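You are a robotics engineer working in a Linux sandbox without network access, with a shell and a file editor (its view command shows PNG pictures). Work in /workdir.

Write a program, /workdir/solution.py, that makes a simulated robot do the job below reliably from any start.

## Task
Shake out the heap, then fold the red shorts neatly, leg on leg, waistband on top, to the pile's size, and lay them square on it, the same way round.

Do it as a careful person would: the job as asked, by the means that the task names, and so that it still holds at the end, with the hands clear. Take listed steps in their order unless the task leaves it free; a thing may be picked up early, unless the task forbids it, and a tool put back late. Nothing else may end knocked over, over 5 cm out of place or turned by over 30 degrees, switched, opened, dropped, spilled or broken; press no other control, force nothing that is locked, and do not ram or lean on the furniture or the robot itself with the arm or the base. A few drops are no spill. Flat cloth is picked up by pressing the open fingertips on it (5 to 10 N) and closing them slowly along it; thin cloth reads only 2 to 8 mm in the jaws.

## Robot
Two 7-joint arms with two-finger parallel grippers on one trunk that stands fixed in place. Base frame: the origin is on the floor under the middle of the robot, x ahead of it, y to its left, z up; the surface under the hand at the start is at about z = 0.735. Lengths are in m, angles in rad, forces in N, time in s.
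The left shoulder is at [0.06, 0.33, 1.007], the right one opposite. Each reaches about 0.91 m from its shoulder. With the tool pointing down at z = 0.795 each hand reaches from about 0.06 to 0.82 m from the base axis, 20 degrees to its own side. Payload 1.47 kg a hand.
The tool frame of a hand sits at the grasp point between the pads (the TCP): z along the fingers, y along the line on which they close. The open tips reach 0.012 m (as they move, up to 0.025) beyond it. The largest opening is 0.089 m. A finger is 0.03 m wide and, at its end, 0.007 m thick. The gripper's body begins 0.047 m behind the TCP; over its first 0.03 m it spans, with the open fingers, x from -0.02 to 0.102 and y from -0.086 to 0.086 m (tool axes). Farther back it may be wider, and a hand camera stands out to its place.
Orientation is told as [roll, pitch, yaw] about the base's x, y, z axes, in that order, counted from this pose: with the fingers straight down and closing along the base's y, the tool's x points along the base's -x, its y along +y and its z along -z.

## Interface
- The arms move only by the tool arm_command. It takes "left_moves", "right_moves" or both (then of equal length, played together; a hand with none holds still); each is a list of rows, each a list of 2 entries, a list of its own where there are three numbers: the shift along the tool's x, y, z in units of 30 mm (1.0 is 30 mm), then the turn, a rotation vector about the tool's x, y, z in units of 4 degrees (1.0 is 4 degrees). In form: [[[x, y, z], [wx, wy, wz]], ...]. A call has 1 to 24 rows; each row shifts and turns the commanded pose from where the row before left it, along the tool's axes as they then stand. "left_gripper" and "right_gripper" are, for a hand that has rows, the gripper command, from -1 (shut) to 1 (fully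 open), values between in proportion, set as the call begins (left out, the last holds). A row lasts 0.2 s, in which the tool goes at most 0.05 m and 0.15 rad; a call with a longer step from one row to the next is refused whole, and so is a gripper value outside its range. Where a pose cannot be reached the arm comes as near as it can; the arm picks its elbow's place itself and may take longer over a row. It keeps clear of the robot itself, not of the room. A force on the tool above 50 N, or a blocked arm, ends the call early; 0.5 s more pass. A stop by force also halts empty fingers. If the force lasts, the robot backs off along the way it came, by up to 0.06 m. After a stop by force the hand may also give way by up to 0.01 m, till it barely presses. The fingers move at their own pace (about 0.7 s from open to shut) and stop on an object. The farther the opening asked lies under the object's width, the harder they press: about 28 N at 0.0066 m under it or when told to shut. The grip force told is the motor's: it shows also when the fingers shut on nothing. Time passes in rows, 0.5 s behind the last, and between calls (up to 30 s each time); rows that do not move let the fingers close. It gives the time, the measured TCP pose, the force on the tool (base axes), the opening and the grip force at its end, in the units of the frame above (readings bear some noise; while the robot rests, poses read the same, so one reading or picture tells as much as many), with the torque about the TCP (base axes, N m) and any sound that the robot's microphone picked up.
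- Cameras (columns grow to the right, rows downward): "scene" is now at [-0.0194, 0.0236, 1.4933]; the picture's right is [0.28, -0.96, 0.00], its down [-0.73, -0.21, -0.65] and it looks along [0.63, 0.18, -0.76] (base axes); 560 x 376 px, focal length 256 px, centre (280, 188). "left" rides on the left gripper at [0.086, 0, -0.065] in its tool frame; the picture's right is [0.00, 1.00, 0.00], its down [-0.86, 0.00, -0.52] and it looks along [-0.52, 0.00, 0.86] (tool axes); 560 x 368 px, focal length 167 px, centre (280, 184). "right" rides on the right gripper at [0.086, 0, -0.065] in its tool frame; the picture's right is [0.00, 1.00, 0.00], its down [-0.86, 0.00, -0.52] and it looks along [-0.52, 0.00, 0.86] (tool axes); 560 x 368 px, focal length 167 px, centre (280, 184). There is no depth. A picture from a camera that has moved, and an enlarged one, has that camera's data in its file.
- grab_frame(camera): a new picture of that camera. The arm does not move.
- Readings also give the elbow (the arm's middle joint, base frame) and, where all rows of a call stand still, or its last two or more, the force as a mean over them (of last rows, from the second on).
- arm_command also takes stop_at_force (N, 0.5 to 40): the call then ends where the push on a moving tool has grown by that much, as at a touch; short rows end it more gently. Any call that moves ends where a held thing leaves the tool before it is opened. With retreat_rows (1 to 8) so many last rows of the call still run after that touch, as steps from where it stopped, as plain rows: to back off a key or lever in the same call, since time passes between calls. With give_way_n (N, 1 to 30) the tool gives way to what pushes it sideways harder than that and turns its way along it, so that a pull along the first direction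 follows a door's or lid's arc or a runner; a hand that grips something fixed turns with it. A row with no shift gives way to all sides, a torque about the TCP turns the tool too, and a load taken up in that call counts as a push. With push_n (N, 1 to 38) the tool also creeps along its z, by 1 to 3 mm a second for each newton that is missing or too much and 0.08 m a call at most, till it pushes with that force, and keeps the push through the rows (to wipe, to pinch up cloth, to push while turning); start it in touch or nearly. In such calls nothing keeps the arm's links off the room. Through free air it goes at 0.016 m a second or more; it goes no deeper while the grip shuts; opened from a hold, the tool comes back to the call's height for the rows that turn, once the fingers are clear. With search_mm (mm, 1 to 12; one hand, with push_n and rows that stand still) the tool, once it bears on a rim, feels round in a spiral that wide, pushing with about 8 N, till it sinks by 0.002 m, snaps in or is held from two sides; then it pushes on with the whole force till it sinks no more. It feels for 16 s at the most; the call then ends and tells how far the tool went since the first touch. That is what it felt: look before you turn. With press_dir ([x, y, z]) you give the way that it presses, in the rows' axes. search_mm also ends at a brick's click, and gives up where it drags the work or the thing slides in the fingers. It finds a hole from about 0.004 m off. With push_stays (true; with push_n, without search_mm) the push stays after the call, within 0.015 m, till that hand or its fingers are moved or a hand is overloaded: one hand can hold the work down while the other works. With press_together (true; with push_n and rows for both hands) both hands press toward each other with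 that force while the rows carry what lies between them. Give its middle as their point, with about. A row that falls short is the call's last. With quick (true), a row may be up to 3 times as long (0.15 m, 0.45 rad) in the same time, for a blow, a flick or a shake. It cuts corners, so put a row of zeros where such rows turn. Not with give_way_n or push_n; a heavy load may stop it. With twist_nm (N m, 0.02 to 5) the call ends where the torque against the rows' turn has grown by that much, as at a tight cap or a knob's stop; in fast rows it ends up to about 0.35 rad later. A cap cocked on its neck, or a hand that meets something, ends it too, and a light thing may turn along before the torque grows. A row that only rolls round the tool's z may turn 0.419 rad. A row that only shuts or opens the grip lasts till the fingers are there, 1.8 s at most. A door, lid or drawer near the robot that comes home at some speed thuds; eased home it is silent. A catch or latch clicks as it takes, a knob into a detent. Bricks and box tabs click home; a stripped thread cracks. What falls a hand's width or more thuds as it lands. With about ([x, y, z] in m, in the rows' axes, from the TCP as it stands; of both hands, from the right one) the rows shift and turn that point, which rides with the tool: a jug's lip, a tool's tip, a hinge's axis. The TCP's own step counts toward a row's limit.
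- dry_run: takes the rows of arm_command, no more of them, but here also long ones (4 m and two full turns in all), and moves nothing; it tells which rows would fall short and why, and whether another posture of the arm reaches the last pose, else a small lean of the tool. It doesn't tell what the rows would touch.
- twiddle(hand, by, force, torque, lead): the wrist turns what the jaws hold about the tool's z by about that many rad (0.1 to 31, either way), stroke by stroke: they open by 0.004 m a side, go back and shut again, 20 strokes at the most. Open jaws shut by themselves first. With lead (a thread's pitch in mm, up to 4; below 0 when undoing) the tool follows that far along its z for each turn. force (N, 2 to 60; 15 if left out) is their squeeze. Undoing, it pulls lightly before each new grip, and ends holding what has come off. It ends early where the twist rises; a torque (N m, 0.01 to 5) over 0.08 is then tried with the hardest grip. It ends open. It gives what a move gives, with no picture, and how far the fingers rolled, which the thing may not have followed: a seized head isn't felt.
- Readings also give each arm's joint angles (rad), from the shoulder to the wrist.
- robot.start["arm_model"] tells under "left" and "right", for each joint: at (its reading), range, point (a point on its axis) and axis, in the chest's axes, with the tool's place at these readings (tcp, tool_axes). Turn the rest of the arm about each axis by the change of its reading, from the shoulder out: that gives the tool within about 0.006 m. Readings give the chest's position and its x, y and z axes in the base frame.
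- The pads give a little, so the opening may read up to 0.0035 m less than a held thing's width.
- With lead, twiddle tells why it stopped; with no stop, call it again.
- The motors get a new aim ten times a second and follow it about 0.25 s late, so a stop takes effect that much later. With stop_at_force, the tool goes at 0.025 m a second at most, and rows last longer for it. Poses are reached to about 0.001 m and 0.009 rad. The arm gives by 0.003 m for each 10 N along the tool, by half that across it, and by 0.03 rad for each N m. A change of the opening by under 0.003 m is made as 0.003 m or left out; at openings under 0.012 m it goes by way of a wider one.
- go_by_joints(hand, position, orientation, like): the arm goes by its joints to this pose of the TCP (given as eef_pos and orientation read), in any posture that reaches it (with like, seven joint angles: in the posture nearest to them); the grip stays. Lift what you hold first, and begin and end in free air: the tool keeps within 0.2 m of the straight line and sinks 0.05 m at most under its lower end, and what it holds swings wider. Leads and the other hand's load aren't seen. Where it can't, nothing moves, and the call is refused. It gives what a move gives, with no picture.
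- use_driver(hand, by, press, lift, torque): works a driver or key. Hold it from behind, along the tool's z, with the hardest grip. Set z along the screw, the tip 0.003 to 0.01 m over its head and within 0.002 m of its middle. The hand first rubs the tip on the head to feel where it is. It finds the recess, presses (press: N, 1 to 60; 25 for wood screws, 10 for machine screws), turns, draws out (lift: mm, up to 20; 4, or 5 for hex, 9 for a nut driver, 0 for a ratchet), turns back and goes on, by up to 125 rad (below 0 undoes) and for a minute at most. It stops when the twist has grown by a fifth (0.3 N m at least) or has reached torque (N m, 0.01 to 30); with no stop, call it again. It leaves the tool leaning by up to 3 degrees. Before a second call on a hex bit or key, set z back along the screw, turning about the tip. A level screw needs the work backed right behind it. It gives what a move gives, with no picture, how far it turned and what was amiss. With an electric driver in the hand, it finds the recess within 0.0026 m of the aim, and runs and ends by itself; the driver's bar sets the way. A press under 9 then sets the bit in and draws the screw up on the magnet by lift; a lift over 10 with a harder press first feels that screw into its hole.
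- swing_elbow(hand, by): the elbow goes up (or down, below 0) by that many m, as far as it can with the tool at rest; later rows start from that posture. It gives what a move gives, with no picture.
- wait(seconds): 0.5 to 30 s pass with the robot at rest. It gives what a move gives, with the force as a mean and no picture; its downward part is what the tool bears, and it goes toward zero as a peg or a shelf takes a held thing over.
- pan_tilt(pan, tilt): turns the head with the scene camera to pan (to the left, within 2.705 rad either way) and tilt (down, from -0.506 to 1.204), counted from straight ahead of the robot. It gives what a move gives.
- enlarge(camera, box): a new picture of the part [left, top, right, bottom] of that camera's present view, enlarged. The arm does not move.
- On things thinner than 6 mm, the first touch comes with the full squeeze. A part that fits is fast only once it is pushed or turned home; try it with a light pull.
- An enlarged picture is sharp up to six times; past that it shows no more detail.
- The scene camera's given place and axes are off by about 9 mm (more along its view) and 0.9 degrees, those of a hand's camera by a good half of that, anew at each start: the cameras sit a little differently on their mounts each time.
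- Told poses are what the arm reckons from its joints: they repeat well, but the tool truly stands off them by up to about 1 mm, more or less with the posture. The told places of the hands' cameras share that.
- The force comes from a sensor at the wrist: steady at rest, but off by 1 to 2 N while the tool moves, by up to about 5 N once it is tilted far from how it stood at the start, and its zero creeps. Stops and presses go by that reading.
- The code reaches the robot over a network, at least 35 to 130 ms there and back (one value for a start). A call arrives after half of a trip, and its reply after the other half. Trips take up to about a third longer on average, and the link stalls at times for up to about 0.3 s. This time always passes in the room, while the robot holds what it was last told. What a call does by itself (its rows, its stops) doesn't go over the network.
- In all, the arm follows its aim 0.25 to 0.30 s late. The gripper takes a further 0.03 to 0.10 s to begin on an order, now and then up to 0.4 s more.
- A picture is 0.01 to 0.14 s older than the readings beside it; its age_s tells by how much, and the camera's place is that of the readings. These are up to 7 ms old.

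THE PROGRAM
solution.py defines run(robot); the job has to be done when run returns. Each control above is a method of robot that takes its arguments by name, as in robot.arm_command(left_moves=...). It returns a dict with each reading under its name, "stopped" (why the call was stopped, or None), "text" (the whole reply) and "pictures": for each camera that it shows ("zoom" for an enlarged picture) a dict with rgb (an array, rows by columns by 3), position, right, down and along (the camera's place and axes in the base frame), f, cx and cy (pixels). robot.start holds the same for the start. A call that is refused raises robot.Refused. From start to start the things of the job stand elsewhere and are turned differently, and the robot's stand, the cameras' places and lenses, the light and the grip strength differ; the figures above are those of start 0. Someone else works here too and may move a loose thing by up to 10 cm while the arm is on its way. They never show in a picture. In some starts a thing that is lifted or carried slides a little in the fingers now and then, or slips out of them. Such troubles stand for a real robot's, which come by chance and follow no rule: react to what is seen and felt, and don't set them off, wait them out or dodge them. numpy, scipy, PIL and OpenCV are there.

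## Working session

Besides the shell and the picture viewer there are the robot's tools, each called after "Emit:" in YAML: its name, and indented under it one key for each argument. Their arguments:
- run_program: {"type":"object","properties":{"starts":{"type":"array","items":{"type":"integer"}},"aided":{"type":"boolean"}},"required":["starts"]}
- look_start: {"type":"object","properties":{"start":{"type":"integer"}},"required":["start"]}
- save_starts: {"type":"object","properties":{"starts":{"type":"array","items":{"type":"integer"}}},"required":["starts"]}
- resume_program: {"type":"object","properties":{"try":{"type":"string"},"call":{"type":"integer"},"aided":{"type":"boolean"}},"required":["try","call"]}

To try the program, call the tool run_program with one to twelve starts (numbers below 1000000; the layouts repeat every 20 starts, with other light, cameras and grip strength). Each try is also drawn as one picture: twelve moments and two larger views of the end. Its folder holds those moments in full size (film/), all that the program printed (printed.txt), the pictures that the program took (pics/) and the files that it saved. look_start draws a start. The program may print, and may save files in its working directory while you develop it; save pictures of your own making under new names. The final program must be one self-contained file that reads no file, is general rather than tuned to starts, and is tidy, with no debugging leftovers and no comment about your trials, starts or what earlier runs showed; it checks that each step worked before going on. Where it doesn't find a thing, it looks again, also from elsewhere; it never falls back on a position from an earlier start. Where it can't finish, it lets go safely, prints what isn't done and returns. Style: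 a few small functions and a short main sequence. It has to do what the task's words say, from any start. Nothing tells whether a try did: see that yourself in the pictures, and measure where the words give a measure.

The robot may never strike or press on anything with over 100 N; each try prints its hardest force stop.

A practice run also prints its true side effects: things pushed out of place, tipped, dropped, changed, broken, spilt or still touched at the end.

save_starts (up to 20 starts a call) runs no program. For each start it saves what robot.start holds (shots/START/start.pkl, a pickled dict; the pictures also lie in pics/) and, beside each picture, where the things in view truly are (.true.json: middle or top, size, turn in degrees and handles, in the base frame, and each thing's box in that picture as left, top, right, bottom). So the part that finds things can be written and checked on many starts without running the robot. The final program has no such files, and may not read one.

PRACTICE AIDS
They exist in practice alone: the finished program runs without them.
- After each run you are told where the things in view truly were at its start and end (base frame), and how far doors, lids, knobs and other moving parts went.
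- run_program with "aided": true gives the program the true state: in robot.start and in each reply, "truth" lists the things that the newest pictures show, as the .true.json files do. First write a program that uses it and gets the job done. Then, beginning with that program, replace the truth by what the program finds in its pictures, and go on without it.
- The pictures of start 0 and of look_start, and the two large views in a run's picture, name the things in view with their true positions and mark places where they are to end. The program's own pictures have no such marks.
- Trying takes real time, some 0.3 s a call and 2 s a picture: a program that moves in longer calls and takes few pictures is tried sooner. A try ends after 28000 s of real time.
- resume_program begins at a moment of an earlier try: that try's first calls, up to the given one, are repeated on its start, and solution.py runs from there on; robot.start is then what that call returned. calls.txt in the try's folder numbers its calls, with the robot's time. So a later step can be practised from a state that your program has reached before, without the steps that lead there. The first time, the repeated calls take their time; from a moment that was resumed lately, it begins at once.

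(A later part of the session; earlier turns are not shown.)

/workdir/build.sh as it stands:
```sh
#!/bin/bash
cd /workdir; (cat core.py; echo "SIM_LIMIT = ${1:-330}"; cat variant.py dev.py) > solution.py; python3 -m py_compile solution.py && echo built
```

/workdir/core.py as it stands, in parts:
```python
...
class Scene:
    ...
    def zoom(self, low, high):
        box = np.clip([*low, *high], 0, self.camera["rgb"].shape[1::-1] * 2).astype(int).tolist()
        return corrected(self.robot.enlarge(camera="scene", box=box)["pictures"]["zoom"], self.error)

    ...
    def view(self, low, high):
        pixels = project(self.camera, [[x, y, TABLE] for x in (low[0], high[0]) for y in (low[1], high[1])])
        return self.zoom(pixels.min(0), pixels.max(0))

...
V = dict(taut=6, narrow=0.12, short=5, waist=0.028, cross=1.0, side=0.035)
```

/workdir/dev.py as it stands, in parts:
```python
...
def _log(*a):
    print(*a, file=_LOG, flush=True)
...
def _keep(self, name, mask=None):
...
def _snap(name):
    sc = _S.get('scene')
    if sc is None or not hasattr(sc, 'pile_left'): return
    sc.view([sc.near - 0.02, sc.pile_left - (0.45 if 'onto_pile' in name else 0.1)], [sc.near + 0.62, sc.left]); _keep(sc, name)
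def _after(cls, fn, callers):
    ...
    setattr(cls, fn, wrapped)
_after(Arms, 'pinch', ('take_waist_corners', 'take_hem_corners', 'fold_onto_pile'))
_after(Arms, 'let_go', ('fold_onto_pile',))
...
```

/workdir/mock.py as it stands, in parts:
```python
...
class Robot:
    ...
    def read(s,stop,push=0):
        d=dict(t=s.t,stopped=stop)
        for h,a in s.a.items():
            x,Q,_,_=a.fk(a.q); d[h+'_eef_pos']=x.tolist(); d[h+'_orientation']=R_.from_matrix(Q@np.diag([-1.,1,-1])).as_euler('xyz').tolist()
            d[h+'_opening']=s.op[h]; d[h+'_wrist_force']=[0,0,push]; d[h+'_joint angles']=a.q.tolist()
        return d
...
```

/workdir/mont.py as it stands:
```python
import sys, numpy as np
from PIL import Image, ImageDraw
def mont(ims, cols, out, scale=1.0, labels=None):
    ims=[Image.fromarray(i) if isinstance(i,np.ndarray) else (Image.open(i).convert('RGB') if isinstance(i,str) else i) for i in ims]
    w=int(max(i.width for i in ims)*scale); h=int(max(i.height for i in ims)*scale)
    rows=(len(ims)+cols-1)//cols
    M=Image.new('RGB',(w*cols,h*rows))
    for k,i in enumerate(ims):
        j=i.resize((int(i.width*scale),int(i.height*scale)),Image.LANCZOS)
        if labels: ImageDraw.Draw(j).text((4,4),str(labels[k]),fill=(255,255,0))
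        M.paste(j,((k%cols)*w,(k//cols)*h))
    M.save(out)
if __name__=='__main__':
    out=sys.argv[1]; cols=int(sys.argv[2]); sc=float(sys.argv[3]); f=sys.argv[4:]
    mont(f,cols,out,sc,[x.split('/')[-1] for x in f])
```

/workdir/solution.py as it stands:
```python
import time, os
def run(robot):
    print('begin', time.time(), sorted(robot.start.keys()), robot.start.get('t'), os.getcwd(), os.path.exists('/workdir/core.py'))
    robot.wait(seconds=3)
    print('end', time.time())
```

```bash
cd /workdir && sed -n 352,385p core.py; cat sl.py big.py sq.py
```

```text
        self.lane = (self.pile_left + MAP_Y[taken].min()) / 2
        self.measure_pile()

    def view(self, low, high):
        pixels = project(self.camera, [[x, y, TABLE] for x in (low[0], high[0]) for y in (low[1], high[1])])
        return self.zoom(pixels.min(0), pixels.max(0))

    def measure_pile(self):
        """The middle of the pile's folded edge, and the direction from there to its waistband."""
        pile = points(self.pile)
        picture = self.view(pile.min(0) - 0.05, pile.max(0) + 0.05)
        found = patches(red(from_above(picture, TABLE + 0.005)) & red(from_above(picture, PILE_TOP)), 0.02)
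        footprint = points(max(found, key=lambda part: (part & self.pile).sum()))
        self.pile_angle = np.radians((cv2.minAreaRect(footprint.astype(np.float32))[2] + 45) % 90 - 45 + 2.3)
        ahead, left = heading(self.pile_angle), heading(self.pile_angle + np.pi / 2)
        self.pile_corner = (footprint @ ahead).min() * ahead + (footprint @ left).max() * left

    def shorts(self, heights=(0.005,)):
        """The mask of the shorts, as far as they are red when taken to lie at each of these heights."""
        picture = self.view([self.near - 0.02, self.pile_left - 0.1], [self.near + 0.62, self.left])
        mask = self.table & ~cv2.dilate(self.pile, disc(0.01))
        for height in heights:
            mask &= red(from_above(picture, TABLE + height))
        found = patches(mask, 0.005)
        require(found, "the shorts are not in view")
        return found[0]


# The job.

def grasp_heap(arms, scene):
    heap = scene.shorts((0.005, 0.04))
    depth = cv2.distanceTransform(heap, cv2.DIST_L2, 5)
    spot = points(depth > 0.9 * depth.max())
"""montage of the logged looks: sl.py cols scale globs..."""
import sys,glob,pickle,numpy as np,cv2,geo
from mont import mont
def onplane(c,uv,z):
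    uv=np.asarray(uv,float); d=c['along']+(uv[...,:1]-c['cx'])/c['f']*c['right']+(uv[...,1:]-c['cy'])/c['f']*c['down']
    return c['position']+d*((z-c['position'][2])/d[...,2:])
def crop(d,res=0.0025,pile=False):
    s=d['scene']; box=(s['near']-0.08,s['near']+0.64,s['pile_left']-0.12,s['pile_left']+0.86); z=0.74
    if pile:
        c=s['pile_corner']; box=(c[0]-0.14,c[0]+0.40,c[1]-0.48,c[1]+0.255); res=res*0.75; z=0.767
    o=geo.top(d['cam'],*box,res,z=z,grid=0.1)
    t=[t for t in d['truth'] if 'football' in t['name']]
    if t:
        for n,p in zip(['H','h','w','W','n'],t[0]['own_corners']+[t[0]['neck']]):
            q=onplane(d['cam'],geo.project(d['cam'],p),z)
            u=(int((box[3]-q[1])/res),int((box[1]-q[0])/res)); cv2.circle(o,u,2,(0,255,0),-1); cv2.putText(o,n,(u[0]+4,u[1]),0,0.5,(0,255,255),1)
    return o
if __name__=='__main__':
    f=[x for a in sys.argv[3:] for x in sorted(glob.glob(a))]
    if not any('pile' in a for a in sys.argv[3:]): f=[x for x in f if not(('01_pile' in x) or 'grasp_heap' in x)]
    mont([crop(pickle.load(open(x,'rb')),pile=x.endswith('_pile.pkl')) for x in f],int(sys.argv[1]),'view/a.png',float(sys.argv[2]),[x[9:-4].replace('start','').replace('look','') for x in f])
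import pickle,sys,glob,geo,numpy as np,cv2
from mont import mont
from sl import onplane
ims=[];lab=[]
cols=int(sys.argv[1]); res=float(sys.argv[2]); half=float(sys.argv[3])
for f in [x for a in sys.argv[4:] for x in sorted(glob.glob(a))]:
    d=pickle.load(open(f,'rb')); t=[t for t in d['truth'] if 'football' in t['name']]
    if not t: continue
    t=t[0]; P=np.array(t['own_corners']+[t['neck']]); c=np.mean(t['corners'],0); z=0.742 if c[2]<0.76 else 0.775
    box=(c[0]-half,c[0]+half,c[1]-half,c[1]+half)
    o=geo.top(d['cam'],*box,res,z=z,grid=0.05); o=np.clip((o.astype(float)-15)*1.5,0,255).astype(np.uint8)
    for n,p in zip('HhwWn',P):
        q=onplane(d['cam'],geo.project(d['cam'],p),z); u=(int((box[3]-q[1])/res),int((box[1]-q[0])/res)); cv2.circle(o,u,2,(0,255,0),-1); cv2.putText(o,n,(u[0]+4,u[1]),0,0.5,(0,255,255),1)
    ims.append(o); lab.append(f[5:-4].replace('start','').replace('look','')+f" open {t['lies_open']} top {t['top_z']}")
mont(ims,cols,'view/a.png',1.0,lab)
import sys,glob,re
for r in sorted(glob.glob(sys.argv[1]),key=lambda x:int(x.split('start')[-1].split('_')[0])):
    out=[]; t=0
    for l in open(r+'/log.txt'):
        m=re.search(r'\] t=([\d.]+)',l)
        if m: t=float(m.group(1))
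        if l.startswith('!!!'): out.append(f'!{t:.0f}:'+l[12:32].strip())
        m=re.match(r'#(\d+) \[(.*)/shorts\] enlarge',l) or re.match(r'#(\d+) \[(\w*)shorts\] enlarge',l)
        if m: out.append(f"{m.group(2).split('/')[-1][:6]}#{m.group(1)}@{t:.0f}")
    print(r[5:],' '.join(out))
```

```bash
cd /workdir && time python3 mock.py 2 8 6 16 2>&1 | cut -c1-330
```

```text
2 BAD 148.8 pinch_in_line/pinch/gather {'err': 0.0, 'arm': -0.018, 'body': 0.039, 'low': 0.041, 'wall': 0.066, 'dq': 0.176} r[0.29, 0.28, 0.77, -0.0, 0.35, -0.0] q[1.4, 0.8, -0.1, 1.5, -0.4, 0.8, 1.6]
2 BAD 157.6 fold_leg_on_leg/lift_and_turn {'err': 0.0, 'arm': 0.011, 'body': 0.05, 'low': 0.046, 'wall': 0.066, 'dq': 0.17} l[0.42, 0.49, 1.13, 1.54, -0.0, -0.15] q[-0.5, -0.2, -0.0, 1.8, 0.1, 1.6, 1.0] r[0.42, 0.08, 1.12, 1.54, 0.0, 0.15] q[0.8, 0.2, -0.0, 1.4, 0.1, 1.5, -0.7]
2 BAD 209.2 fold_onto_pile {'err': 0.0, 'arm': 0.024, 'body': 0.11, 'low': 0.092, 'wall': 0.244, 'dq': 0.159} l[0.33, -0.03, 0.81, -1.3, 0.28, -0.11] q[0.9, 0.1, -0.0, 2.5, -0.6, 0.3, 0.1] r[0.35, -0.25, 0.81, 1.59, -0.18, -0.07] q[0.3, -0.1, 0.0, 2.7, -0.0, 0.8, -1.3]
2 BAD 211.0 fold_onto_pile/release {'err': 0.0, 'arm': 0.024, 'body': 0.131, 'low': 0.1, 'wall': 0.463, 'dq': 0.179} l[0.28, -0.03, 0.86, -1.3, 0.28, -0.11] q[1.0, -0.1, 0.0, 2.6, -0.4, 0.5, 0.1] r[0.3, -0.25, 0.86, 1.59, -0.18, -0.07] q[0.3, -0.4, 0.0, 2.8, -0.0, 1.0, -1.3]
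2 BAD 215.6 fold_onto_pile/release/park {'err': 0.0, 'arm': 0.025, 'body': 0.133, 'low': 0.183, 'wall': 0.367, 'dq': 0.198} l[0.4, 0.63, 1.02, 0.0, -0.0, 0.0] q[-0.6, -0.1, -0.1, 2.0, -0.0, 1.2, -0.7] r[0.4, -0.63, 1.02, -0.0, -0.0, -0.0] q[-0.7, -0.1, -0.0, 2.0, -0.0, 1.2, -0.7]
2 done 216
8 BAD 173.8 pinch_in_line/pinch/gather {'err': 0.0, 'arm': -0.019, 'body': 0.089, 'low': 0.042, 'wall': 0.075, 'dq': 0.18} r[0.34, 0.29, 0.77, -0.0, 0.35, -0.0] q[1.3, 0.9, -0.1, 1.4, -0.3, 0.8, 1.5]
8 BAD 182.6 fold_leg_on_leg/lift_and_turn {'err': 0.0, 'arm': 0.014, 'body': 0.097, 'low': 0.047, 'wall': 0.075, 'dq': 0.157} l[0.42, 0.49, 1.13, 1.55, -0.0, -0.15] q[-0.5, -0.2, -0.0, 1.8, 0.1, 1.6, 1.1] r[0.42, 0.08, 1.12, 1.55, 0.0, 0.15] q[0.8, 0.2, -0.0, 1.4, 0.1, 1.4, -0.8]
8 done 239
6 BAD 149.6 pinch_in_line/pinch/gather {'err': 0.0, 'arm': 0.002, 'body': 0.143, 'low': 0.042, 'wall': 0.093, 'dq': 0.178} r[0.39, 0.26, 0.77, 0.0, 0.35, 0.0] q[1.2, 0.9, -0.1, 1.4, -0.3, 0.8, 1.4]
6 done 216
16 BAD 149.0 pinch_in_line/pinch/gather {'err': 0.0, 'arm': 0.014, 'body': 0.118, 'low': 0.04, 'wall': 0.072, 'dq': 0.179} r[0.36, 0.23, 0.77, 0.0, 0.35, 0.0] q[1.3, 0.7, -0.1, 1.6, -0.4, 0.7, 1.5]
16 BAD 213.6 fold_onto_pile/release/park {'err': 0.0, 'arm': 0.029, 'body': 0.139, 'low': 0.162, 'wall': 0.437, 'dq': 0.187} l[0.4, 0.63, 1.02, 0.0, -0.0, 0.0] q[-0.6, -0.1, -0.1, 2.0, -0.0, 1.2, -0.7] r[0.4, -0.63, 1.02, -0.0, -0.0, -0.0] q[-0.7, -0.1, -0.0, 2.0, -0.0, 1.2, -0.7]
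16 done 214
real	0m27.137s
user	0m26.887s
sys	0m0.435s
```

```bash
cd /workdir && sed -n 308,353p core.py
cat > variant.py <<'EOF'
def _variant(n):
    V.update(short=[5, 9][n % 2], cross=[1.0, 0.4][n // 2 % 2], taut=[6, 4][n in (1, 4, 9, 14, 16)])
    _log('variant', n, V)
EOF
python3 - <<'EOF'
s=open('/workdir/dev.py').read()
a=s.index("_after(Arms, 'pinch'"); b=s.index("_KEYS =")
s=s[:a]+"""_after(Arms, 'pinch', ('pinch_inner_hems', 'pinch_in_line'))
_after(Arms, 'let_go', ('release',))
_after(Arms, 'shake', ('fold_leg_on_leg', 'fold_onto_pile'))
_after(Arms, 'stay', ('fold_onto_pile',))
"""+s[b:]
s=s.replace("""    sc.view([sc.near - 0.02, sc.pile_left - (0.45 if 'onto_pile' in name else 0.1)], [sc.near + 0.62, sc.left]); _keep(sc, name)""",
"""    if 'shake' in name or 'stay' in name: sc.zoom(np.array([60, 0]), np.array([500, 340]))
    else: sc.view([sc.near - 0.02, sc.pile_left - (0.45 if any(x.function == 'fold_onto_pile' for x in _inspect.stack(0)) else 0.1)], [sc.near + 0.62, sc.left])
    _keep(sc, name)""")
open('/workdir/dev.py','w').write(s)
EOF
```

```text
    seen = finger_end(np.argwhere(labels == finger)[:, ::-1] + 0.5, direction, 0.018 * scale)
    tips = place + axes.apply(list(itertools.product((-0.015, 0.015), (-0.007, 0.007), (0.012, 0.022))))
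    return lambda error: (finger_end(project(corrected(picture, error), tips), direction, 0.018 * scale) - seen) / scale


class Scene:
    """What the head camera tells about the table, the pile and the shorts."""

    def __init__(self, robot, arms):
        self.robot, self.error = robot, np.zeros(6)
        robot.pan_tilt(pan=0.1, tilt=0.9)
        self.camera = robot.grab_frame(camera="scene")["pictures"]["scene"]
        self.calibrate(arms)
        arms.park()
        self.survey()

    def zoom(self, low, high):
        box = np.clip([*low, *high], 0, self.camera["rgb"].shape[1::-1] * 2).astype(int).tolist()
        return corrected(self.robot.enlarge(camera="scene", box=box)["pictures"]["zoom"], self.error)

    def calibrate(self, arms):
        """Find how the camera sits on its mount by showing it the fingertips."""
        misfits = []
        for left, right in (([0.45, 0.42, 0.91], [0.42, -0.02, 0.93]), ([0.62, 0.2, 0.93], [0.6, -0.2, 0.91]),
                            ([0.42, 0.1, 0.93], [0.42, -0.42, 0.91])):
            arms.move({"left": [*left, -1.1, 0.4, -0.8], "right": [*right, 1.1, 0.4, 0.8]}, grip=SHUT)
            for hand in HANDS:
                at = project(self.camera, arms.place(hand) + arms.axes(hand).apply([0, 0, 0.01]))
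                misfits.append(fingertip_misfit(self.zoom(at - [47, 31], at + [47, 31]), arms.place(hand), arms.axes(hand)))
        self.error = least_squares(
            lambda error: np.concatenate([error[:3] / 0.006, error[3:] / 0.01] + [f(error) / 0.0015 for f in misfits]),
            np.zeros(6), loss="soft_l1").x

    def survey(self):
        """Find the table, the pile as the right one of the two red things on it, and the free lane beside it."""
        top = from_above(corrected(self.robot.grab_frame(camera="scene")["pictures"]["scene"], self.error), TABLE)
        free = table_top(top)
        outline = cv2.convexHull(points(free).astype(np.float32))[:, 0]
        self.table, self.near, self.left = filled(outline), outline[:, 0].min(), outline[:, 1].max()
        things = patches(red(top) & self.table, 0.01)[:2]
        require(len(things) == 2, "the heap and the pile are not both in view")
        self.pile = min(things, key=lambda thing: points(thing)[:, 1].mean())
        self.pile_left = points(self.pile)[:, 1].max()
        taken = (free == 0) & (abs(MAP_X - self.near - 0.44) < 0.08) & (MAP_Y > self.pile_left + 0.35)
        self.lane = (self.pile_left + MAP_Y[taken].min()) / 2
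        self.measure_pile()
```

```bash
cd /workdir && ./build.sh 320 && cp core.py core_011.py
```

```text
built
```

Emit:
run_program:
  starts: [0,1,2,3,4,5,6,7,8,9,14,16]
  aided: true

```text
start 0: the program ran to its end; ended at 244 s after 104 calls; force stops 1, the hardest at 50 N; side effects: shorts on the floor; picture: runs/011_start0/film.png
truly, at the start (base frame, m): red football shorts middle [0.581, 0.169, 0.768], its own corners (two of the hem, then the upper outer ends) [[0.53, 0.179, 0.736], [0.535, 0.061, 0.736], [0.644, 0.047, 0.739], [0.671, 0.197, 0.738]], the middle of its top edge [0.6, 0.092, 0.736], 18% lying open; folded red shorts middle [0.667, -0.266, 0.759], turned -79.0 degrees; folded red shorts middle [0.661, -0.261, 0.743], turned -81.0 degrees
truly, at the end (base frame, m): red football shorts middle [0.286, 0.139, 0.021], its own corners (two of the hem, then the upper outer ends) [[0.317, 0.265, 0.044], [0.331, -0.172, 0.005], [0.09, 0.12, 0.048], [0.286, 0.373, 0.001]], the middle of its top edge [0.153, 0.244, 0.006], 51% lying open
truly, parts that move: light switch rocker turns from -7 (shut) to 7 (open) degrees: 7 at the start, 7 to 7 on the way, 7 at the end
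Starting over: the shorts are not in view
Starting over: the shorts are not in view
Starting over: the fingers missed the cloth
Starting over: the shorts are not in view
Starting over: the shorts are not in view
Starting over: the shorts are not in view
returned at 243.6

start 1: the program ran to its end; ended at 114 s after 63 calls; force stops 0; side effects: shorts on the floor; picture: runs/011_start1/film.png
truly, at the start (base frame, m): red football shorts middle [0.529, 0.051, 0.768], its own corners (two of the hem, then the upper outer ends) [[0.58, 0.042, 0.736], [0.575, 0.159, 0.736], [0.466, 0.173, 0.739], [0.439, 0.024, 0.738]], the middle of its top edge [0.51, 0.128, 0.736], 18% lying open; folded red shorts middle [0.579, -0.278, 0.759], turned -83.0 degrees; folded red shorts middle [0.572, -0.276, 0.743], turned -86.0 degrees
truly, at the end (base frame, m): red football shorts middle [0.235, 0.059, 0.045], its own corners (two of the hem, then the upper outer ends) [[0.168, 0.291, 0.013], [0.28, 0.204, 0.001], [0.262, -0.156, 0.002], [0.076, -0.059, 0.166]], the middle of its top edge [0.152, -0.134, 0.056], 42% lying open
truly, parts that move: light switch rocker turns from -7 (shut) to 7 (open) degrees: 7 at the start, 7 to 7 on the way, 7 at the end
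Starting over: the fingers missed the cloth
Starting over: the shorts are not in view
Starting over: the shorts are not in view
Starting over: the shorts are not in view
Starting over: the shorts are not in view
Starting over: the shorts are not in view
returned at 114.3

start 2: the program ran to its end; ended at 325 s after 124 calls; force stops 0; side effects: shorts is still touched; picture: runs/011_start2/film.png
truly, at the start (base frame, m): red football shorts middle [0.481, 0.219, 0.768], its own corners (two of the hem, then the upper outer ends) [[0.43, 0.229, 0.736], [0.435, 0.111, 0.736], [0.544, 0.097, 0.739], [0.571, 0.246, 0.738]], the middle of its top edge [0.5, 0.142, 0.736], 18% lying open; folded red shorts middle [0.451, -0.158, 0.759], turned -86.0 degrees; folded red shorts middle [0.444, -0.158, 0.743], turned -88.0 degrees
truly, at the end (base frame, m): red football shorts middle [0.459, 0.241, 0.744], its own corners (two of the hem, then the upper outer ends) [[0.287, 0.518, 0.77], [0.272, -0.019, 0.784], [0.644, 0.029, 0.74], [0.687, 0.389, 0.744]], the middle of its top edge [0.678, 0.218, 0.738], 72% lying open; folded red shorts middle [0.454, -0.16, 0.759], turned -87.0 degrees; folded red shorts middle [0.444, -0.158, 0.743], turned -88.0 degrees
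truly, parts that move: light switch rocker turns from -7 (shut) to 7 (open) degrees: 7 at the start, 7 to 7 on the way, 7 at the end
Starting over: the cloth slipped from the fingers
Starting over: an arm did not get through
time limit

start 3: the program ran to its end; ended at 273 s after 121 calls; force stops 0; side effects: shorts on the floor; picture: runs/011_start3/film.png
truly, at the start (base frame, m): red football shorts middle [0.529, 0.051, 0.768], its own corners (two of the hem, then the upper outer ends) [[0.58, 0.041, 0.736], [0.575, 0.159, 0.736], [0.466, 0.173, 0.739], [0.439, 0.024, 0.738]], the middle of its top edge [0.51, 0.128, 0.736], 18% lying open; folded red shorts middle [0.543, -0.327, 0.759], turned -110.0 degrees; folded red shorts middle [0.548, -0.313, 0.743], turned -113.0 degrees
truly, at the end (base frame, m): red football shorts middle [0.217, 0.056, 0.062], its own corners (two of the hem, then the upper outer ends) [[0.374, 0.119, 0.001], [0.121, 0.316, 0.012], [0.157, 0.032, 0.155], [0.305, -0.039, 0.027]], the middle of its top edge [0.165, -0.021, 0.081], 39% lying open; folded red shorts middle [0.543, -0.327, 0.759], turned -110.0 degrees; folded red shorts middle [0.548, -0.313, 0.743], turned -113.0 degrees
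truly, parts that move: light switch rocker turns from -7 (shut) to 7 (open) degrees: 7 at the start, 7 to 7 on the way, 7 at the end
Starting over: an arm did not get through
Starting over: the fingers missed the cloth
Starting over: the shorts are not in view
Starting over: the shorts are not in view
Starting over: the shorts are not in view
Starting over: the shorts are not in view
returned at 273.2

start 4: the program ran to its end; ended at 179 s after 87 calls; force stops 0; side effects: shorts on the floor; picture: runs/011_start4/film.png
truly, at the start (base frame, m): red football shorts middle [0.531, 0.019, 0.768], its own corners (two of the hem, then the upper outer ends) [[0.48, 0.029, 0.736], [0.485, -0.089, 0.736], [0.594, -0.103, 0.739], [0.621, 0.046, 0.738]], the middle of its top edge [0.55, -0.058, 0.736], 18% lying open; folded red shorts middle [0.609, -0.428, 0.759], turned -99.0 degrees
truly, at the end (base frame, m): red football shorts middle [0.244, 0.096, 0.045], its own corners (two of the hem, then the upper outer ends) [[0.069, 0.152, 0.078], [0.352, 0.031, 0.002], [0.26, 0.04, 0.001], [0.287, 0.291, 0.012]], the middle of its top edge [0.23, 0.188, 0.001], 27% lying open; folded red shorts middle [0.609, -0.428, 0.759], turned -99.0 degrees; folded red shorts middle [0.605, -0.419, 0.743], turned -102.0 degrees
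truly, parts that move: light switch rocker turns from -7 (shut) to 7 (open) degrees: 7 at the start, 7 to 7 on the way, 7 at the end
Starting over: the fingers missed the cloth
Starting over: the shorts are not in view
Starting over: the shorts are not in view
Starting over: the shorts are not in view
Starting over: the shorts are not in view
Starting over: the shorts are not in view
returned at 178.6

start 5: the program ran to its end; ended at 322 s after 124 calls; force stops 0; side effects: shorts is still touched; picture: runs/011_start5/film.png
truly, at the start (base frame, m): red football shorts middle [0.581, 0.069, 0.768], its own corners (two of the hem, then the upper outer ends) [[0.53, 0.079, 0.736], [0.535, -0.039, 0.736], [0.644, -0.053, 0.739], [0.671, 0.097, 0.738]], the middle of its top edge [0.6, -0.008, 0.736], 18% lying open; folded red shorts middle [0.607, -0.381, 0.759], turned -93.0 degrees; folded red shorts middle [0.599, -0.379, 0.743], turned -95.0 degrees
truly, at the end (base frame, m): red football shorts middle [0.649, 0.063, 1.039], its own corners (two of the hem, then the upper outer ends) [[0.613, -0.127, 0.801], [0.647, 0.289, 0.793], [0.648, 0.257, 1.249], [0.646, -0.119, 1.242]], the middle of its top edge [0.652, 0.06, 1.266], 12% lying open
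truly, parts that move: light switch rocker turns from -7 (shut) to 7 (open) degrees: 7 at the start, 7 to 7 on the way, 7 at the end
Starting over: the shorts are not in view
Starting over: an arm did not get through
time limit

start 6: the program ran to its end; ended at 174 s after 82 calls; force stops 0; side effects: shorts on the floor; picture: runs/011_start6/film.png
truly, at the start (base frame, m): red football shorts middle [0.581, 0.219, 0.768], its own corners (two of the hem, then the upper outer ends) [[0.53, 0.229, 0.736], [0.535, 0.111, 0.736], [0.644, 0.097, 0.739], [0.671, 0.247, 0.738]], the middle of its top edge [0.6, 0.142, 0.736], 18% lying open; folded red shorts middle [0.581, -0.174, 0.759], turned -74.0 degrees; folded red shorts middle [0.572, -0.167, 0.743], turned -76.0 degrees
truly, at the end (base frame, m): red football shorts middle [0.282, 0.225, 0.02], its own corners (two of the hem, then the upper outer ends) [[0.113, 0.374, 0.002], [0.348, -0.004, 0.014], [0.42, 0.259, 0.001], [0.384, 0.171, 0.04]], the middle of its top edge [0.429, 0.226, 0.028], 37% lying open
truly, parts that move: light switch rocker turns from -7 (shut) to 7 (open) degrees: 7 at the start, 7 to 7 on the way, 7 at the end
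Starting over: the shorts are not in view
Starting over: the fingers missed the cloth
Starting over: the shorts are not in view
Starting over: the shorts are not in view
Starting over: the shorts are not in view
Starting over: the shorts are not in view
returned at 174.2

start 7: the program ran to its end; ended at 321 s after 134 calls; force stops 0; side effects: shorts is still touched; picture: runs/011_start7/film.png
truly, at the start (base frame, m): red football shorts middle [0.431, 0.019, 0.768], its own corners (two of the hem, then the upper outer ends) [[0.38, 0.029, 0.736], [0.385, -0.089, 0.736], [0.494, -0.103, 0.739], [0.521, 0.046, 0.738]], the middle of its top edge [0.45, -0.058, 0.736], 18% lying open; folded red shorts middle [0.463, -0.397, 0.759], turned -99.0 degrees; folded red shorts middle [0.458, -0.388, 0.743], turned -101.0 degrees
truly, at the end (base frame, m): red football shorts middle [0.511, 0.043, 1.1], its own corners (two of the hem, then the upper outer ends) [[0.489, -0.306, 1.256], [0.496, 0.383, 1.266], [0.481, 0.166, 0.89], [0.496, -0.086, 0.889]], the middle of its top edge [0.566, 0.068, 0.91], 20% lying open; light switch rocker middle [0.835, 0.4, 1.193], turned to 7.0 degrees (shut -7.0, open 7.0)
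truly, parts that move: light switch rocker turns from -7 (shut) to 7 (open) degrees: 7 at the start, 7 to 7 on the way, 7 at the end
Starting over: an arm did not get through
time limit

start 8: the program ran to its end; ended at 323 s after 126 calls; force stops 0; side effects: shorts is still touched; picture: runs/011_start8/film.png
truly, at the start (base frame, m): red football shorts middle [0.529, 0.151, 0.768], its own corners (two of the hem, then the upper outer ends) [[0.58, 0.141, 0.736], [0.575, 0.259, 0.736], [0.466, 0.273, 0.739], [0.439, 0.124, 0.738]], the middle of its top edge [0.51, 0.228, 0.736], 18% lying open; folded red shorts middle [0.591, -0.164, 0.759], turned -86.0 degrees; folded red shorts middle [0.584, -0.163, 0.743], turned -89.0 degrees
truly, at the end (base frame, m): red football shorts middle [0.506, 0.308, 0.748], its own corners (two of the hem, then the upper outer ends) [[0.482, 0.657, 0.769], [0.499, 0.043, 0.751], [0.583, 0.096, 0.736], [0.498, 0.299, 0.752]], the middle of its top edge [0.627, 0.188, 0.741], 52% lying open; towel middle [0.796, 0.567, 0.753], its own corners [[0.835, 0.606, 0.736], [0.878, 0.498, 0.736], [0.806, 0.445, 0.736], [0.724, 0.628, 0.736]], 30% lying open
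truly, parts that move: light switch rocker turns from -7 (shut) to 7 (open) degrees: 7 at the start, 7 to 7 on the way, 7 at the end
Starting over: an arm did not get through
Starting over: an arm did not get through
time limit

start 9: the program ran to its end; ended at 321 s after 125 calls; force stops 0; side effects: shorts is still touched; picture: runs/011_start9/film.png
truly, at the start (base frame, m): red football shorts middle [0.529, 0.151, 0.768], its own corners (two of the hem, then the upper outer ends) [[0.58, 0.141, 0.736], [0.575, 0.259, 0.736], [0.466, 0.273, 0.739], [0.439, 0.124, 0.738]], the middle of its top edge [0.51, 0.228, 0.736], 18% lying open; folded red shorts middle [0.498, -0.283, 0.759], turned -92.0 degrees; folded red shorts middle [0.489, -0.282, 0.743], turned -94.0 degrees
truly, at the end (base frame, m): red football shorts middle [0.596, 0.158, 1.048], its own corners (two of the hem, then the upper outer ends) [[0.616, -0.045, 0.825], [0.566, 0.364, 0.8], [0.588, 0.342, 1.252], [0.596, -0.018, 1.241]], the middle of its top edge [0.604, 0.163, 1.274], 14% lying open
truly, parts that move: light switch rocker turns from -7 (shut) to 7 (open) degrees: 7 at the start, 7 to 7 on the way, 7 at the end
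Starting over: an arm did not get through
time limit

start 14: the program ran to its end; ended at 322 s after 126 calls; force stops 0; side effects: shorts is still touched; picture: runs/011_start14/film.png
truly, at the start (base frame, m): red football shorts middle [0.529, 0.051, 0.768], its own corners (two of the hem, then the upper outer ends) [[0.58, 0.042, 0.736], [0.575, 0.159, 0.736], [0.466, 0.173, 0.739], [0.439, 0.024, 0.738]], the middle of its top edge [0.51, 0.128, 0.736], 18% lying open; folded red shorts middle [0.626, -0.384, 0.759], turned -88.0 degrees; folded red shorts middle [0.619, -0.385, 0.743], turned -90.0 degrees
truly, at the end (base frame, m): red football shorts middle [0.554, -0.002, 0.768], its own corners (two of the hem, then the upper outer ends) [[0.62, 0.026, 0.744], [0.455, -0.024, 0.742], [0.512, -0.029, 0.877], [0.52, -0.089, 0.748]], the middle of its top edge [0.566, -0.068, 0.775], 19% lying open; folded red shorts middle [0.626, -0.384, 0.759], turned -88.0 degrees; folded red shorts middle [0.619, -0.385, 0.743], turned -90.0 degrees
truly, parts that move: light switch rocker turns from -7 (shut) to 7 (open) degrees: 7 at the start, 7 to 7 on the way, 7 at the end
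Starting over: an arm did not get through
Starting over: an arm did not get through
time limit

start 16: the program ran to its end; ended at 320 s after 130 calls; force stops 0; side effects: none; picture: runs/011_start16/film.png
truly, at the start (base frame, m): red football shorts middle [0.529, 0.151, 0.768], its own corners (two of the hem, then the upper outer ends) [[0.58, 0.142, 0.736], [0.575, 0.259, 0.736], [0.466, 0.273, 0.739], [0.439, 0.124, 0.738]], the middle of its top edge [0.51, 0.228, 0.736], 18% lying open; folded red shorts middle [0.552, -0.176, 0.759], turned -92.0 degrees; folded red shorts middle [0.544, -0.174, 0.743], turned -95.0 degrees
truly, at the end (base frame, m): red football shorts middle [0.493, 0.457, 0.752], its own corners (two of the hem, then the upper outer ends) [[0.537, 0.191, 0.743], [0.398, 0.306, 0.742], [0.404, 0.657, 0.747], [0.452, 0.424, 0.78]], the middle of its top edge [0.458, 0.602, 0.752], 40% lying open; towel middle [0.797, 0.568, 0.753], its own corners [[0.835, 0.607, 0.736], [0.878, 0.499, 0.736], [0.817, 0.454, 0.736], [0.724, 0.629, 0.736]], 30% lying open
truly, parts that move: light switch rocker turns from -7 (shut) to 7 (open) degrees: 7 at the start, 7 to 7 on the way, 7 at the end
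Starting over: an arm did not get through
Starting over: an arm did not get through
time limit
```

```bash
cd /workdir && python3 sq.py 'runs/011*'; for k in 2 3 5 7 8 9 14 16; do echo == $k; grep -B2 "SETBACK an arm" runs/011_start$k/log.txt | cut -c1-420; done
```

```text
011_start0 grasp_#17@20 drag_o#23@37 drag_o#32@59 spread#41@82 !82:the shorts are not i drag_o#47@102 drag_o#56@129 spread#65@154 !154:the shorts are not i drag_o#71@173 drag_o#80@196 spread#89@220 !234:the fingers missed t grasp_#98@240 !240:the shorts are not i grasp_#101@242 !242:the shorts are not i grasp_#104@244 !244:the shorts are not i
011_start1 grasp_#17@21 drag_o#23@40 drag_o#32@61 spread#42@84 !100:the fingers missed t grasp_#51@106 !106:the shorts are not i grasp_#54@108 !108:the shorts are not i grasp_#57@110 !110:the shorts are not i grasp_#60@112 !112:the shorts are not i grasp_#63@114 !114:the shorts are not i
011_start2 grasp_#17@23 !36:the cloth slipped fr grasp_#23@42 drag_o#29@60 drag_o#38@87 spread#47@111 spread#57@140 spread#67@165 spread#78@198 spread#88@221 !235:an arm did not get t grasp_#101@257 drag_o#107@278 drag_o#116@301
011_start3 grasp_#17@19 drag_o#23@37 drag_o#32@58 spread#42@84 spread#53@113 spread#65@142 !157:an arm did not get t grasp_#78@178 drag_o#84@195 drag_o#93@218 spread#103@246 !262:the fingers missed t grasp_#112@267 !267:the shorts are not i grasp_#115@269 !269:the shorts are not i grasp_#118@271 !271:the shorts are not i grasp_#121@273 !273:the shorts are not i
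011_start4 grasp_#17@20 drag_o#23@42 drag_o#32@65 spread#42@90 spread#53@118 spread#66@153 !166:the fingers missed t grasp_#75@171 !171:the shorts are not i grasp_#78@173 !173:the shorts are not i grasp_#81@175 !175:the shorts are not i grasp_#84@177 !177:the shorts are not i grasp_#87@179 !179:the shorts are not i
011_start5 grasp_#17@19 drag_o#23@41 drag_o#32@65 spread#42@90 !90:the shorts are not i drag_o#48@108 drag_o#57@134 spread#67@162 spread#77@187 !202:an arm did not get t grasp_#91@226 drag_o#97@248 drag_o#106@270 spread#116@299
011_start6 grasp_#16@19 drag_o#22@40 drag_o#31@60 spread#40@85 !85:the shorts are not i drag_o#46@104 drag_o#55@124 spread#64@148 !164:the fingers missed t grasp_#73@168 !168:the shorts are not i grasp_#76@170 !170:the shorts are not i grasp_#79@172 !172:the shorts are not i grasp_#82@174 !174:the shorts are not i
011_start7 grasp_#17@19 drag_o#23@37 drag_o#32@57 spread#42@82 drag_o#53@110 spread#63@133 spread#74@161 spread#87@196 !211:an arm did not get t grasp_#101@232 drag_o#107@250 drag_o#116@271 spread#126@296
011_start8 grasp_#17@19 drag_o#23@36 drag_o#32@58 spread#41@86 spread#51@115 !130:an arm did not get t grasp_#64@150 drag_o#70@168 drag_o#79@189 spread#88@213 spread#98@240 !255:an arm did not get t grasp_#112@276 drag_o#118@298
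011_start9 grasp_#17@23 drag_o#23@44 drag_o#32@65 spread#41@88 spread#51@115 spread#61@142 !157:an arm did not get t grasp_#74@178 drag_o#80@198 drag_o#89@219 spread#98@241 spread#108@269 spread#118@302
011_start14 grasp_#17@20 drag_o#23@39 drag_o#32@62 spread#42@88 spread#53@120 spread#63@150 !172:an arm did not get t grasp_#78@193 drag_o#84@212 drag_o#93@234 spread#103@260 spread#114@287 !303:an arm did not get t
011_start16 grasp_#17@21 drag_o#23@41 drag_o#32@62 spread#41@85 spread#51@114 spread#63@147 !160:an arm did not get t grasp_#76@180 drag_o#82@197 drag_o#91@223 spread#100@245 spread#110@268 !282:an arm did not get t grasp_#123@302 drag_o#129@319
== 2
#95 [fold_leg_on_leg/pinch_inner_hems/move] t=235.4 w=2671 l:[0.662, 0.251, 0.853, 0.007, -0.003, -0.002] F=[0.1, -0.3, -0.5] op=0.0285 r:[0.291, 0.084, 0.775, 1.556, -0.089, 0.332] F=[0.3, -0.5, -0.1] op=0.0107 stopped in row 3 (left hand): the held thing left the tool; the commanded pose is now the measured one
        q [0.2, 0.6, -0.1, 1.6, 0.1, 1.0, 0.1] [0.7, 0.3, 0.3, 2.4, 0.6, 0.3, -1.1]
!!! SETBACK an arm did not get through
== 3
#72 [fold_leg_on_leg/pinch_inner_hems/move] t=157.1 w=1573 l:[0.705, 0.112, 0.85, 0.02, 0.0, -0.002] F=[-0.2, 0.1, -0.5] op=0.0262 r:[0.338, -0.071, 0.776, 1.623, -0.131, 0.378] F=[0.6, 0.6, 0.1] op=0.0032 stopped in row 3 (left hand): the held thing left the tool; the commanded pose is now the measured one
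        q [0.2, 0.9, 0.2, 1.1, -0.2, 1.2, 0.4] [0.4, 0.1, 0.2, 2.6, 0.9, 0.5, -1.8]
!!! SETBACK an arm did not get through
== 5
#84 [fold_leg_on_leg/pinch_inner_hems/move] t=202.3 w=2092 l:[0.728, 0.062, 0.843, -0.017, 0.163, -0.046] F=[0.3, -0.4, 0.2] op=0.0267 r:[0.388, -0.116, 0.777, 1.496, -0.098, 0.434] F=[0.6, 0.7, 1.1] op=0.0032 stopped in row 3 (left hand): the held thing left the tool; the commanded pose is now the measured one
        q [0.8, 1.0, -0.7, 1.1, 0.6, 1.1, 0.1] [0.1, 0.1, 0.3, 2.6, 0.9, 0.5, -1.8]
!!! SETBACK an arm did not get through
== 7
#94 [fold_leg_on_leg/pinch_inner_hems/move] t=210.6 w=2168 l:[0.602, 0.029, 0.853, -0.042, -0.003, 0.002] F=[-0.1, 0.0, 0.0] op=0.0295 r:[0.274, -0.131, 0.775, 1.567, -0.434, 0.191] F=[0.8, 0.5, 0.7] op=0.0041 stopped in row 3 (left hand): the held thing left the tool; the commanded pose is now the measured one
        q [0.4, 0.6, 0.1, 1.5, -0.1, 1.0, 0.5] [1.3, 0.1, -0.7, 2.6, 0.6, 0.8, -1.5]
!!! SETBACK an arm did not get through
== 8
#58 [fold_leg_on_leg/pinch_inner_hems/move] t=129.5 w=1246 l:[0.679, 0.22, 0.837, 0.055, -0.012, 0.002] F=[0.3, 0.8, 0.0] op=0.0304 r:[0.341, 0.048, 0.775, 1.489, -0.093, 0.37] F=[0.2, 0.2, 0.1] op=0.0028 stopped in row 3 (left hand): the held thing left the tool; the commanded pose is now the measured one
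        q [0.3, 0.7, -0.1, 1.5, 0.1, 1.0, 0.2] [0.5, 0.3, 0.3, 2.4, 0.7, 0.3, -1.3]
!!! SETBACK an arm did not get through
--
#105 [fold_leg_on_leg/pinch_inner_hems/move] t=255.4 w=2825 l:[0.703, 0.197, 0.862, -0.11, -0.0, -0.002] F=[-0.1, 0.2, 0.2] op=0.0267 r:[0.342, 0.058, 0.776, 1.413, -0.088, 0.376] F=[0.8, 0.3, 1.2] op=0.0047 stopped in row 3 (left hand): the held thing left the tool; the commanded pose is now the measured one
        q [0.5, 0.8, -0.5, 1.3, 0.4, 1.2, -0.1] [0.3, 0.3, 0.6, 2.4, 0.5, 0.3, -1.1]
!!! SETBACK an arm did not get through
== 9
#68 [fold_leg_on_leg/pinch_inner_hems/move] t=156.8 w=1470 l:[0.692, 0.141, 0.852, -0.098, -0.001, 0.002] F=[0.2, -0.3, -0.3] op=0.0253 r:[0.338, -0.004, 0.776, 1.577, -0.123, 0.36] F=[-0.4, -0.6, 0.0] op=0.0048 stopped in row 3 (left hand): the held thing left the tool; the commanded pose is now the measured one
        q [0.4, 0.8, -0.2, 1.2, 0.1, 1.1, 0.1] [0.7, 0.2, 0.1, 2.5, 0.8, 0.4, -1.6]
!!! SETBACK an arm did not get through
== 14
#72 [fold_leg_on_leg/pinch_inner_hems/move] t=172.5 w=1659 l:[0.679, 0.07, 0.839, 0.037, 0.0, -0.003] F=[0.1, 0.1, 0.1] op=0.026 r:[0.34, -0.112, 0.774, 1.621, -0.119, 0.407] F=[0.7, 0.8, -0.1] op=0.0032 stopped in row 3 (left hand): the held thing left the tool; the commanded pose is now the measured one
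        q [0.2, 0.9, 0.3, 1.2, -0.3, 1.1, 0.6] [0.4, 0.0, 0.1, 2.7, 0.9, 0.5, -2.0]
!!! SETBACK an arm did not get through
--
#121 [fold_leg_on_leg/pinch_inner_hems/move] t=303.4 w=3241 l:[0.678, 0.056, 0.836, -0.025, 0.0, 0.003] F=[0.1, -0.4, -0.6] op=0.026 r:[0.338, -0.114, 0.776, 1.439, -0.118, 0.407] F=[1.1, 0.4, -1.0] op=0.0071 stopped in row 3 (left hand): the held thing left the tool; the commanded pose is now the measured one
        q [0.6, 0.9, -0.4, 1.1, 0.3, 1.2, 0.2] [0.6, 0.0, -0.0, 2.7, 1.0, 0.5, -1.8]
!!! SETBACK an arm did not get through
== 16
#70 [fold_leg_on_leg/pinch_inner_hems/move] t=160.4 w=1539 l:[0.692, 0.187, 0.84, -0.107, 0.002, -0.002] F=[-0.1, 0.0, 0.3] op=0.0259 r:[0.341, 0.046, 0.775, 1.578, -0.091, 0.371] F=[0.8, 0.2, 0.6] op=0.0048 stopped in row 3 (left hand): the held thing left the tool; the commanded pose is now the measured one
        q [0.1, 0.7, 0.2, 1.3, -0.2, 1.1, 0.2] [0.3, 0.3, 0.6, 2.4, 0.5, 0.3, -1.3]
!!! SETBACK an arm did not get through
--
#117 [fold_leg_on_leg/pinch_inner_hems/move] t=282.5 w=3174 l:[0.718, 0.192, 0.852, -0.116, 0.005, -0.001] F=[-0.1, 0.1, 0.2] op=0.0264 r:[0.341, 0.048, 0.774, 1.425, -0.09, 0.374] F=[1.0, 0.0, 0.6] op=0.0043 stopped in row 3 (left hand): the held thing left the tool; the commanded pose is now the measured one
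        q [0.3, 0.8, -0.1, 1.2, 0.1, 1.2, 0.0] [0.2, 0.3, 0.6, 2.4, 0.5, 0.3, -1.1]
!!! SETBACK an arm did not get through
```

```bash
cd /workdir && python3 sl.py 6 0.8 'runs/011_start0/look*' 'runs/011_start1/look0[1-6]*' 'runs/011_start6/look*' && grep -v "^        q" runs/011_start1/log.txt | sed -n 36,64p | cut -c1-330
```

```text
#29 [shake_out/drag_out/move] t=53.9 w=325 l:[0.476, -0.082, 1.397, -0.002, 0.553, -0.658] F=[-1.0, 1.4, -1.5] op=0.0035 r:[0.402, -0.63, 1.02, 0.007, -0.0, -0.0] F=[0.0, -0.2, 0.3] op=0.0584 
#30 [shake_out/drag_out/shake] t=56.3 w=348 l:[0.478, -0.082, 1.396, -0.0, 0.551, -0.656] F=[-0.8, 1.7, -1.7] op=0.0035 r:[0.402, -0.631, 1.02, 0.007, -0.0, -0.0] F=[0.2, 0.0, -0.1] op=0.0584 
#31 [shake_out/drag_out/move] t=61.2 w=396 l:[0.482, 0.558, 0.783, -0.002, 0.004, -0.304] F=[1.1, -0.5, 0.0] op=0.0035 r:[0.402, -0.631, 1.02, 0.007, -0.0, -0.0] F=[-0.4, -0.4, -0.2] op=0.0584 
#32 [shake_out/drag_out/shorts] enlarge
     truth {'top_z': 0.789, 'own_corners': [[0.484, 0.554, 0.775], [0.593, -0.062, 0.739], [0.495, -0.032, 0.736], [0.396, 0.166, 0.743]], 'lies_open': 0.51, 'neck': [0.371, 0.038, 0.752]}
     pile []
#33 [shake_out/pinch/gather/move] t=65.8 w=450 l:[0.481, 0.558, 0.783, -0.002, 0.003, -0.302] F=[0.6, -0.8, 0.0] op=0.0035 r:[0.592, -0.042, 0.769, 0.17, -0.004, -0.003] F=[0.2, -0.1, 0.6] op=0.0584 
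#34 [pinch/gather/stay] t=67.7 w=480 l:[0.481, 0.558, 0.783, -0.002, 0.003, -0.302] F=[0.7, -1.0, 0.0] op=0.0035 r:[0.592, -0.041, 0.761, 0.173, 0.001, 0.007] F=[-1.4, -0.3, 6.1] op=0.0589 
#35 [pinch/gather/stay] t=68.9 w=502 l:[0.481, 0.558, 0.783, -0.002, 0.003, -0.302] F=[0.7, -0.9, -0.2] op=0.0035 r:[0.592, -0.037, 0.764, 0.178, 0.006, 0.017] F=[-0.9, 3.8, 7.1] op=0.0275 
#36 [pinch/gather/stay] t=70.3 w=534 l:[0.481, 0.558, 0.783, -0.002, 0.003, -0.304] F=[0.9, -1.7, -0.2] op=0.0035 r:[0.592, -0.038, 0.764, 0.175, 0.001, 0.007] F=[-0.1, 3.7, 6.7] op=0.0064 
#37 [shake_out/spread/move] t=73.6 w=593 l:[0.578, 0.416, 1.265, -0.002, 0.896, -0.5] F=[-1.6, 0.0, -0.4] op=0.0035 r:[0.578, -0.174, 1.26, 0.177, 0.895, 0.497] F=[0.1, 2.1, -1.7] op=0.0051 
#38 [shake_out/spread/shake_taut/move] t=75.6 w=617 l:[0.578, 0.436, 1.265, -0.009, 0.893, -0.505] F=[-2.0, -2.5, 0.1] op=0.0035 r:[0.578, -0.196, 1.26, 0.179, 0.894, 0.499] F=[0.1, 3.9, -1.8] op=0.0056 stopped in row 1 (right hand): the force on the tool changed by as much as was asked; the commanded pose now lies on the row's 
#39 [shake_out/spread/shake_taut/shake] t=77.8 w=648 l:[0.578, 0.436, 1.264, -0.012, 0.895, -0.501] F=[-2.0, -2.4, 0.1] op=0.0035 r:[0.578, -0.196, 1.259, 0.179, 0.894, 0.499] F=[-0.6, 3.8, -1.5] op=0.0056 
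#40 [shake_out/spread/move] t=83.5 w=737 l:[0.297, 0.394, 0.804, 0.007, 0.036, -0.502] F=[1.3, 0.3, -0.2] op=0.0035 r:[0.298, -0.156, 0.806, 0.173, -0.403, 0.276] F=[0.3, 0.0, 0.1] op=0.0051 
#41 [shake_out/spread/move] t=84.3 w=751 l:[0.28, 0.396, 0.791, -0.007, 0.004, -0.504] F=[1.6, 0.2, 0.1] op=0.0035 r:[0.28, -0.153, 0.79, 0.169, -0.451, 0.214] F=[1.0, 0.1, 0.5] op=0.0051 
#42 [shake_out/spread/shorts] enlarge
     truth {'top_z': 0.797, 'own_corners': [[0.282, 0.391, 0.784], [0.258, -0.152, 0.77], [0.282, -0.185, 0.766], [0.534, 0.064, 0.739]], 'lies_open': 0.38, 'neck': [0.408, -0.083, 0.737]}
     pile [([0.579, -0.278, 0.759], -83.0), ([0.572, -0.276, 0.743], -86.0)]
#43 [shake_out/let_go/stay] t=85.8 w=772 l:[0.28, 0.397, 0.791, -0.008, 0.005, -0.504] F=[1.3, 0.6, 0.2] op=0.0576 r:[0.28, -0.153, 0.79, 0.169, -0.451, 0.214] F=[0.0, -0.1, 0.4] op=0.0576 
#44 [shake_out/park/move] t=90.2 w=844 l:[0.28, 0.397, 0.791, -0.008, 0.005, -0.504] F=[1.0, 0.6, 0.3] op=0.0576 r:[0.401, -0.63, 1.019, -0.004, -0.002, 0.003] F=[0.4, -0.1, 0.2] op=0.0576 
#45 [shake_out/pinch/gather/move] t=95.2 w=892 l:[0.517, 0.067, 0.768, 1.475, -0.007, 0.004] F=[0.2, 0.1, -0.3] op=0.0576 r:[0.402, -0.629, 1.019, -0.004, -0.002, 0.003] F=[0.1, 0.0, 0.2] op=0.0576 
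#46 [pinch/gather/stay] t=97.0 w=908 l:[0.518, 0.067, 0.755, 1.475, -0.005, 0.002] F=[-1.0, 1.8, 7.2] op=0.0584 r:[0.401, -0.629, 1.019, -0.004, -0.002, 0.003] F=[0.1, -0.2, 0.2] op=0.0576 
#47 [pinch/gather/stay] t=98.9 w=926 l:[0.519, 0.066, 0.759, 1.475, 0.002, -0.0] F=[-0.4, 0.0, 1.5] op=0.0291 r:[0.402, -0.629, 1.019, -0.004, -0.002, 0.003] F=[0.0, -0.1, 0.3] op=0.0576 stopped in row 1 (left hand): the held thing left the tool; the commanded pose is now the measured one
#48 [pinch/gather/stay] t=100.1 w=935 l:[0.519, 0.066, 0.758, 1.475, 0.002, -0.0] F=[-2.0, 1.1, 5.1] op=0.0 r:[0.401, -0.629, 1.019, -0.004, -0.002, 0.003] F=[0.0, 0.0, 0.2] op=0.0576 
!!! SETBACK the fingers missed the cloth
#49 [recover/let_go/stay] t=101.7 w=947 l:[0.519, 0.066, 0.758, 1.475, 0.002, -0.0] F=[-2.1, 1.1, 5.5] op=0.0 r:[0.401, -0.63, 1.019, -0.004, -0.002, 0.003] F=[0.1, 0.0, 0.0] op=0.0576 
#50 [recover/park/move] t=106.1 w=985 l:[0.4, 0.63, 1.017, -0.001, 0.003, -0.002] F=[0.7, -0.3, -0.1] op=0.0579 r:[0.4, -0.631, 1.02, -0.004, -0.002, 0.003] F=[0.0, 0.0, -0.1] op=0.0576 
#51 [shake_out/grasp_heap/shorts] enlarge
!!! SETBACK the shorts are not in view
```

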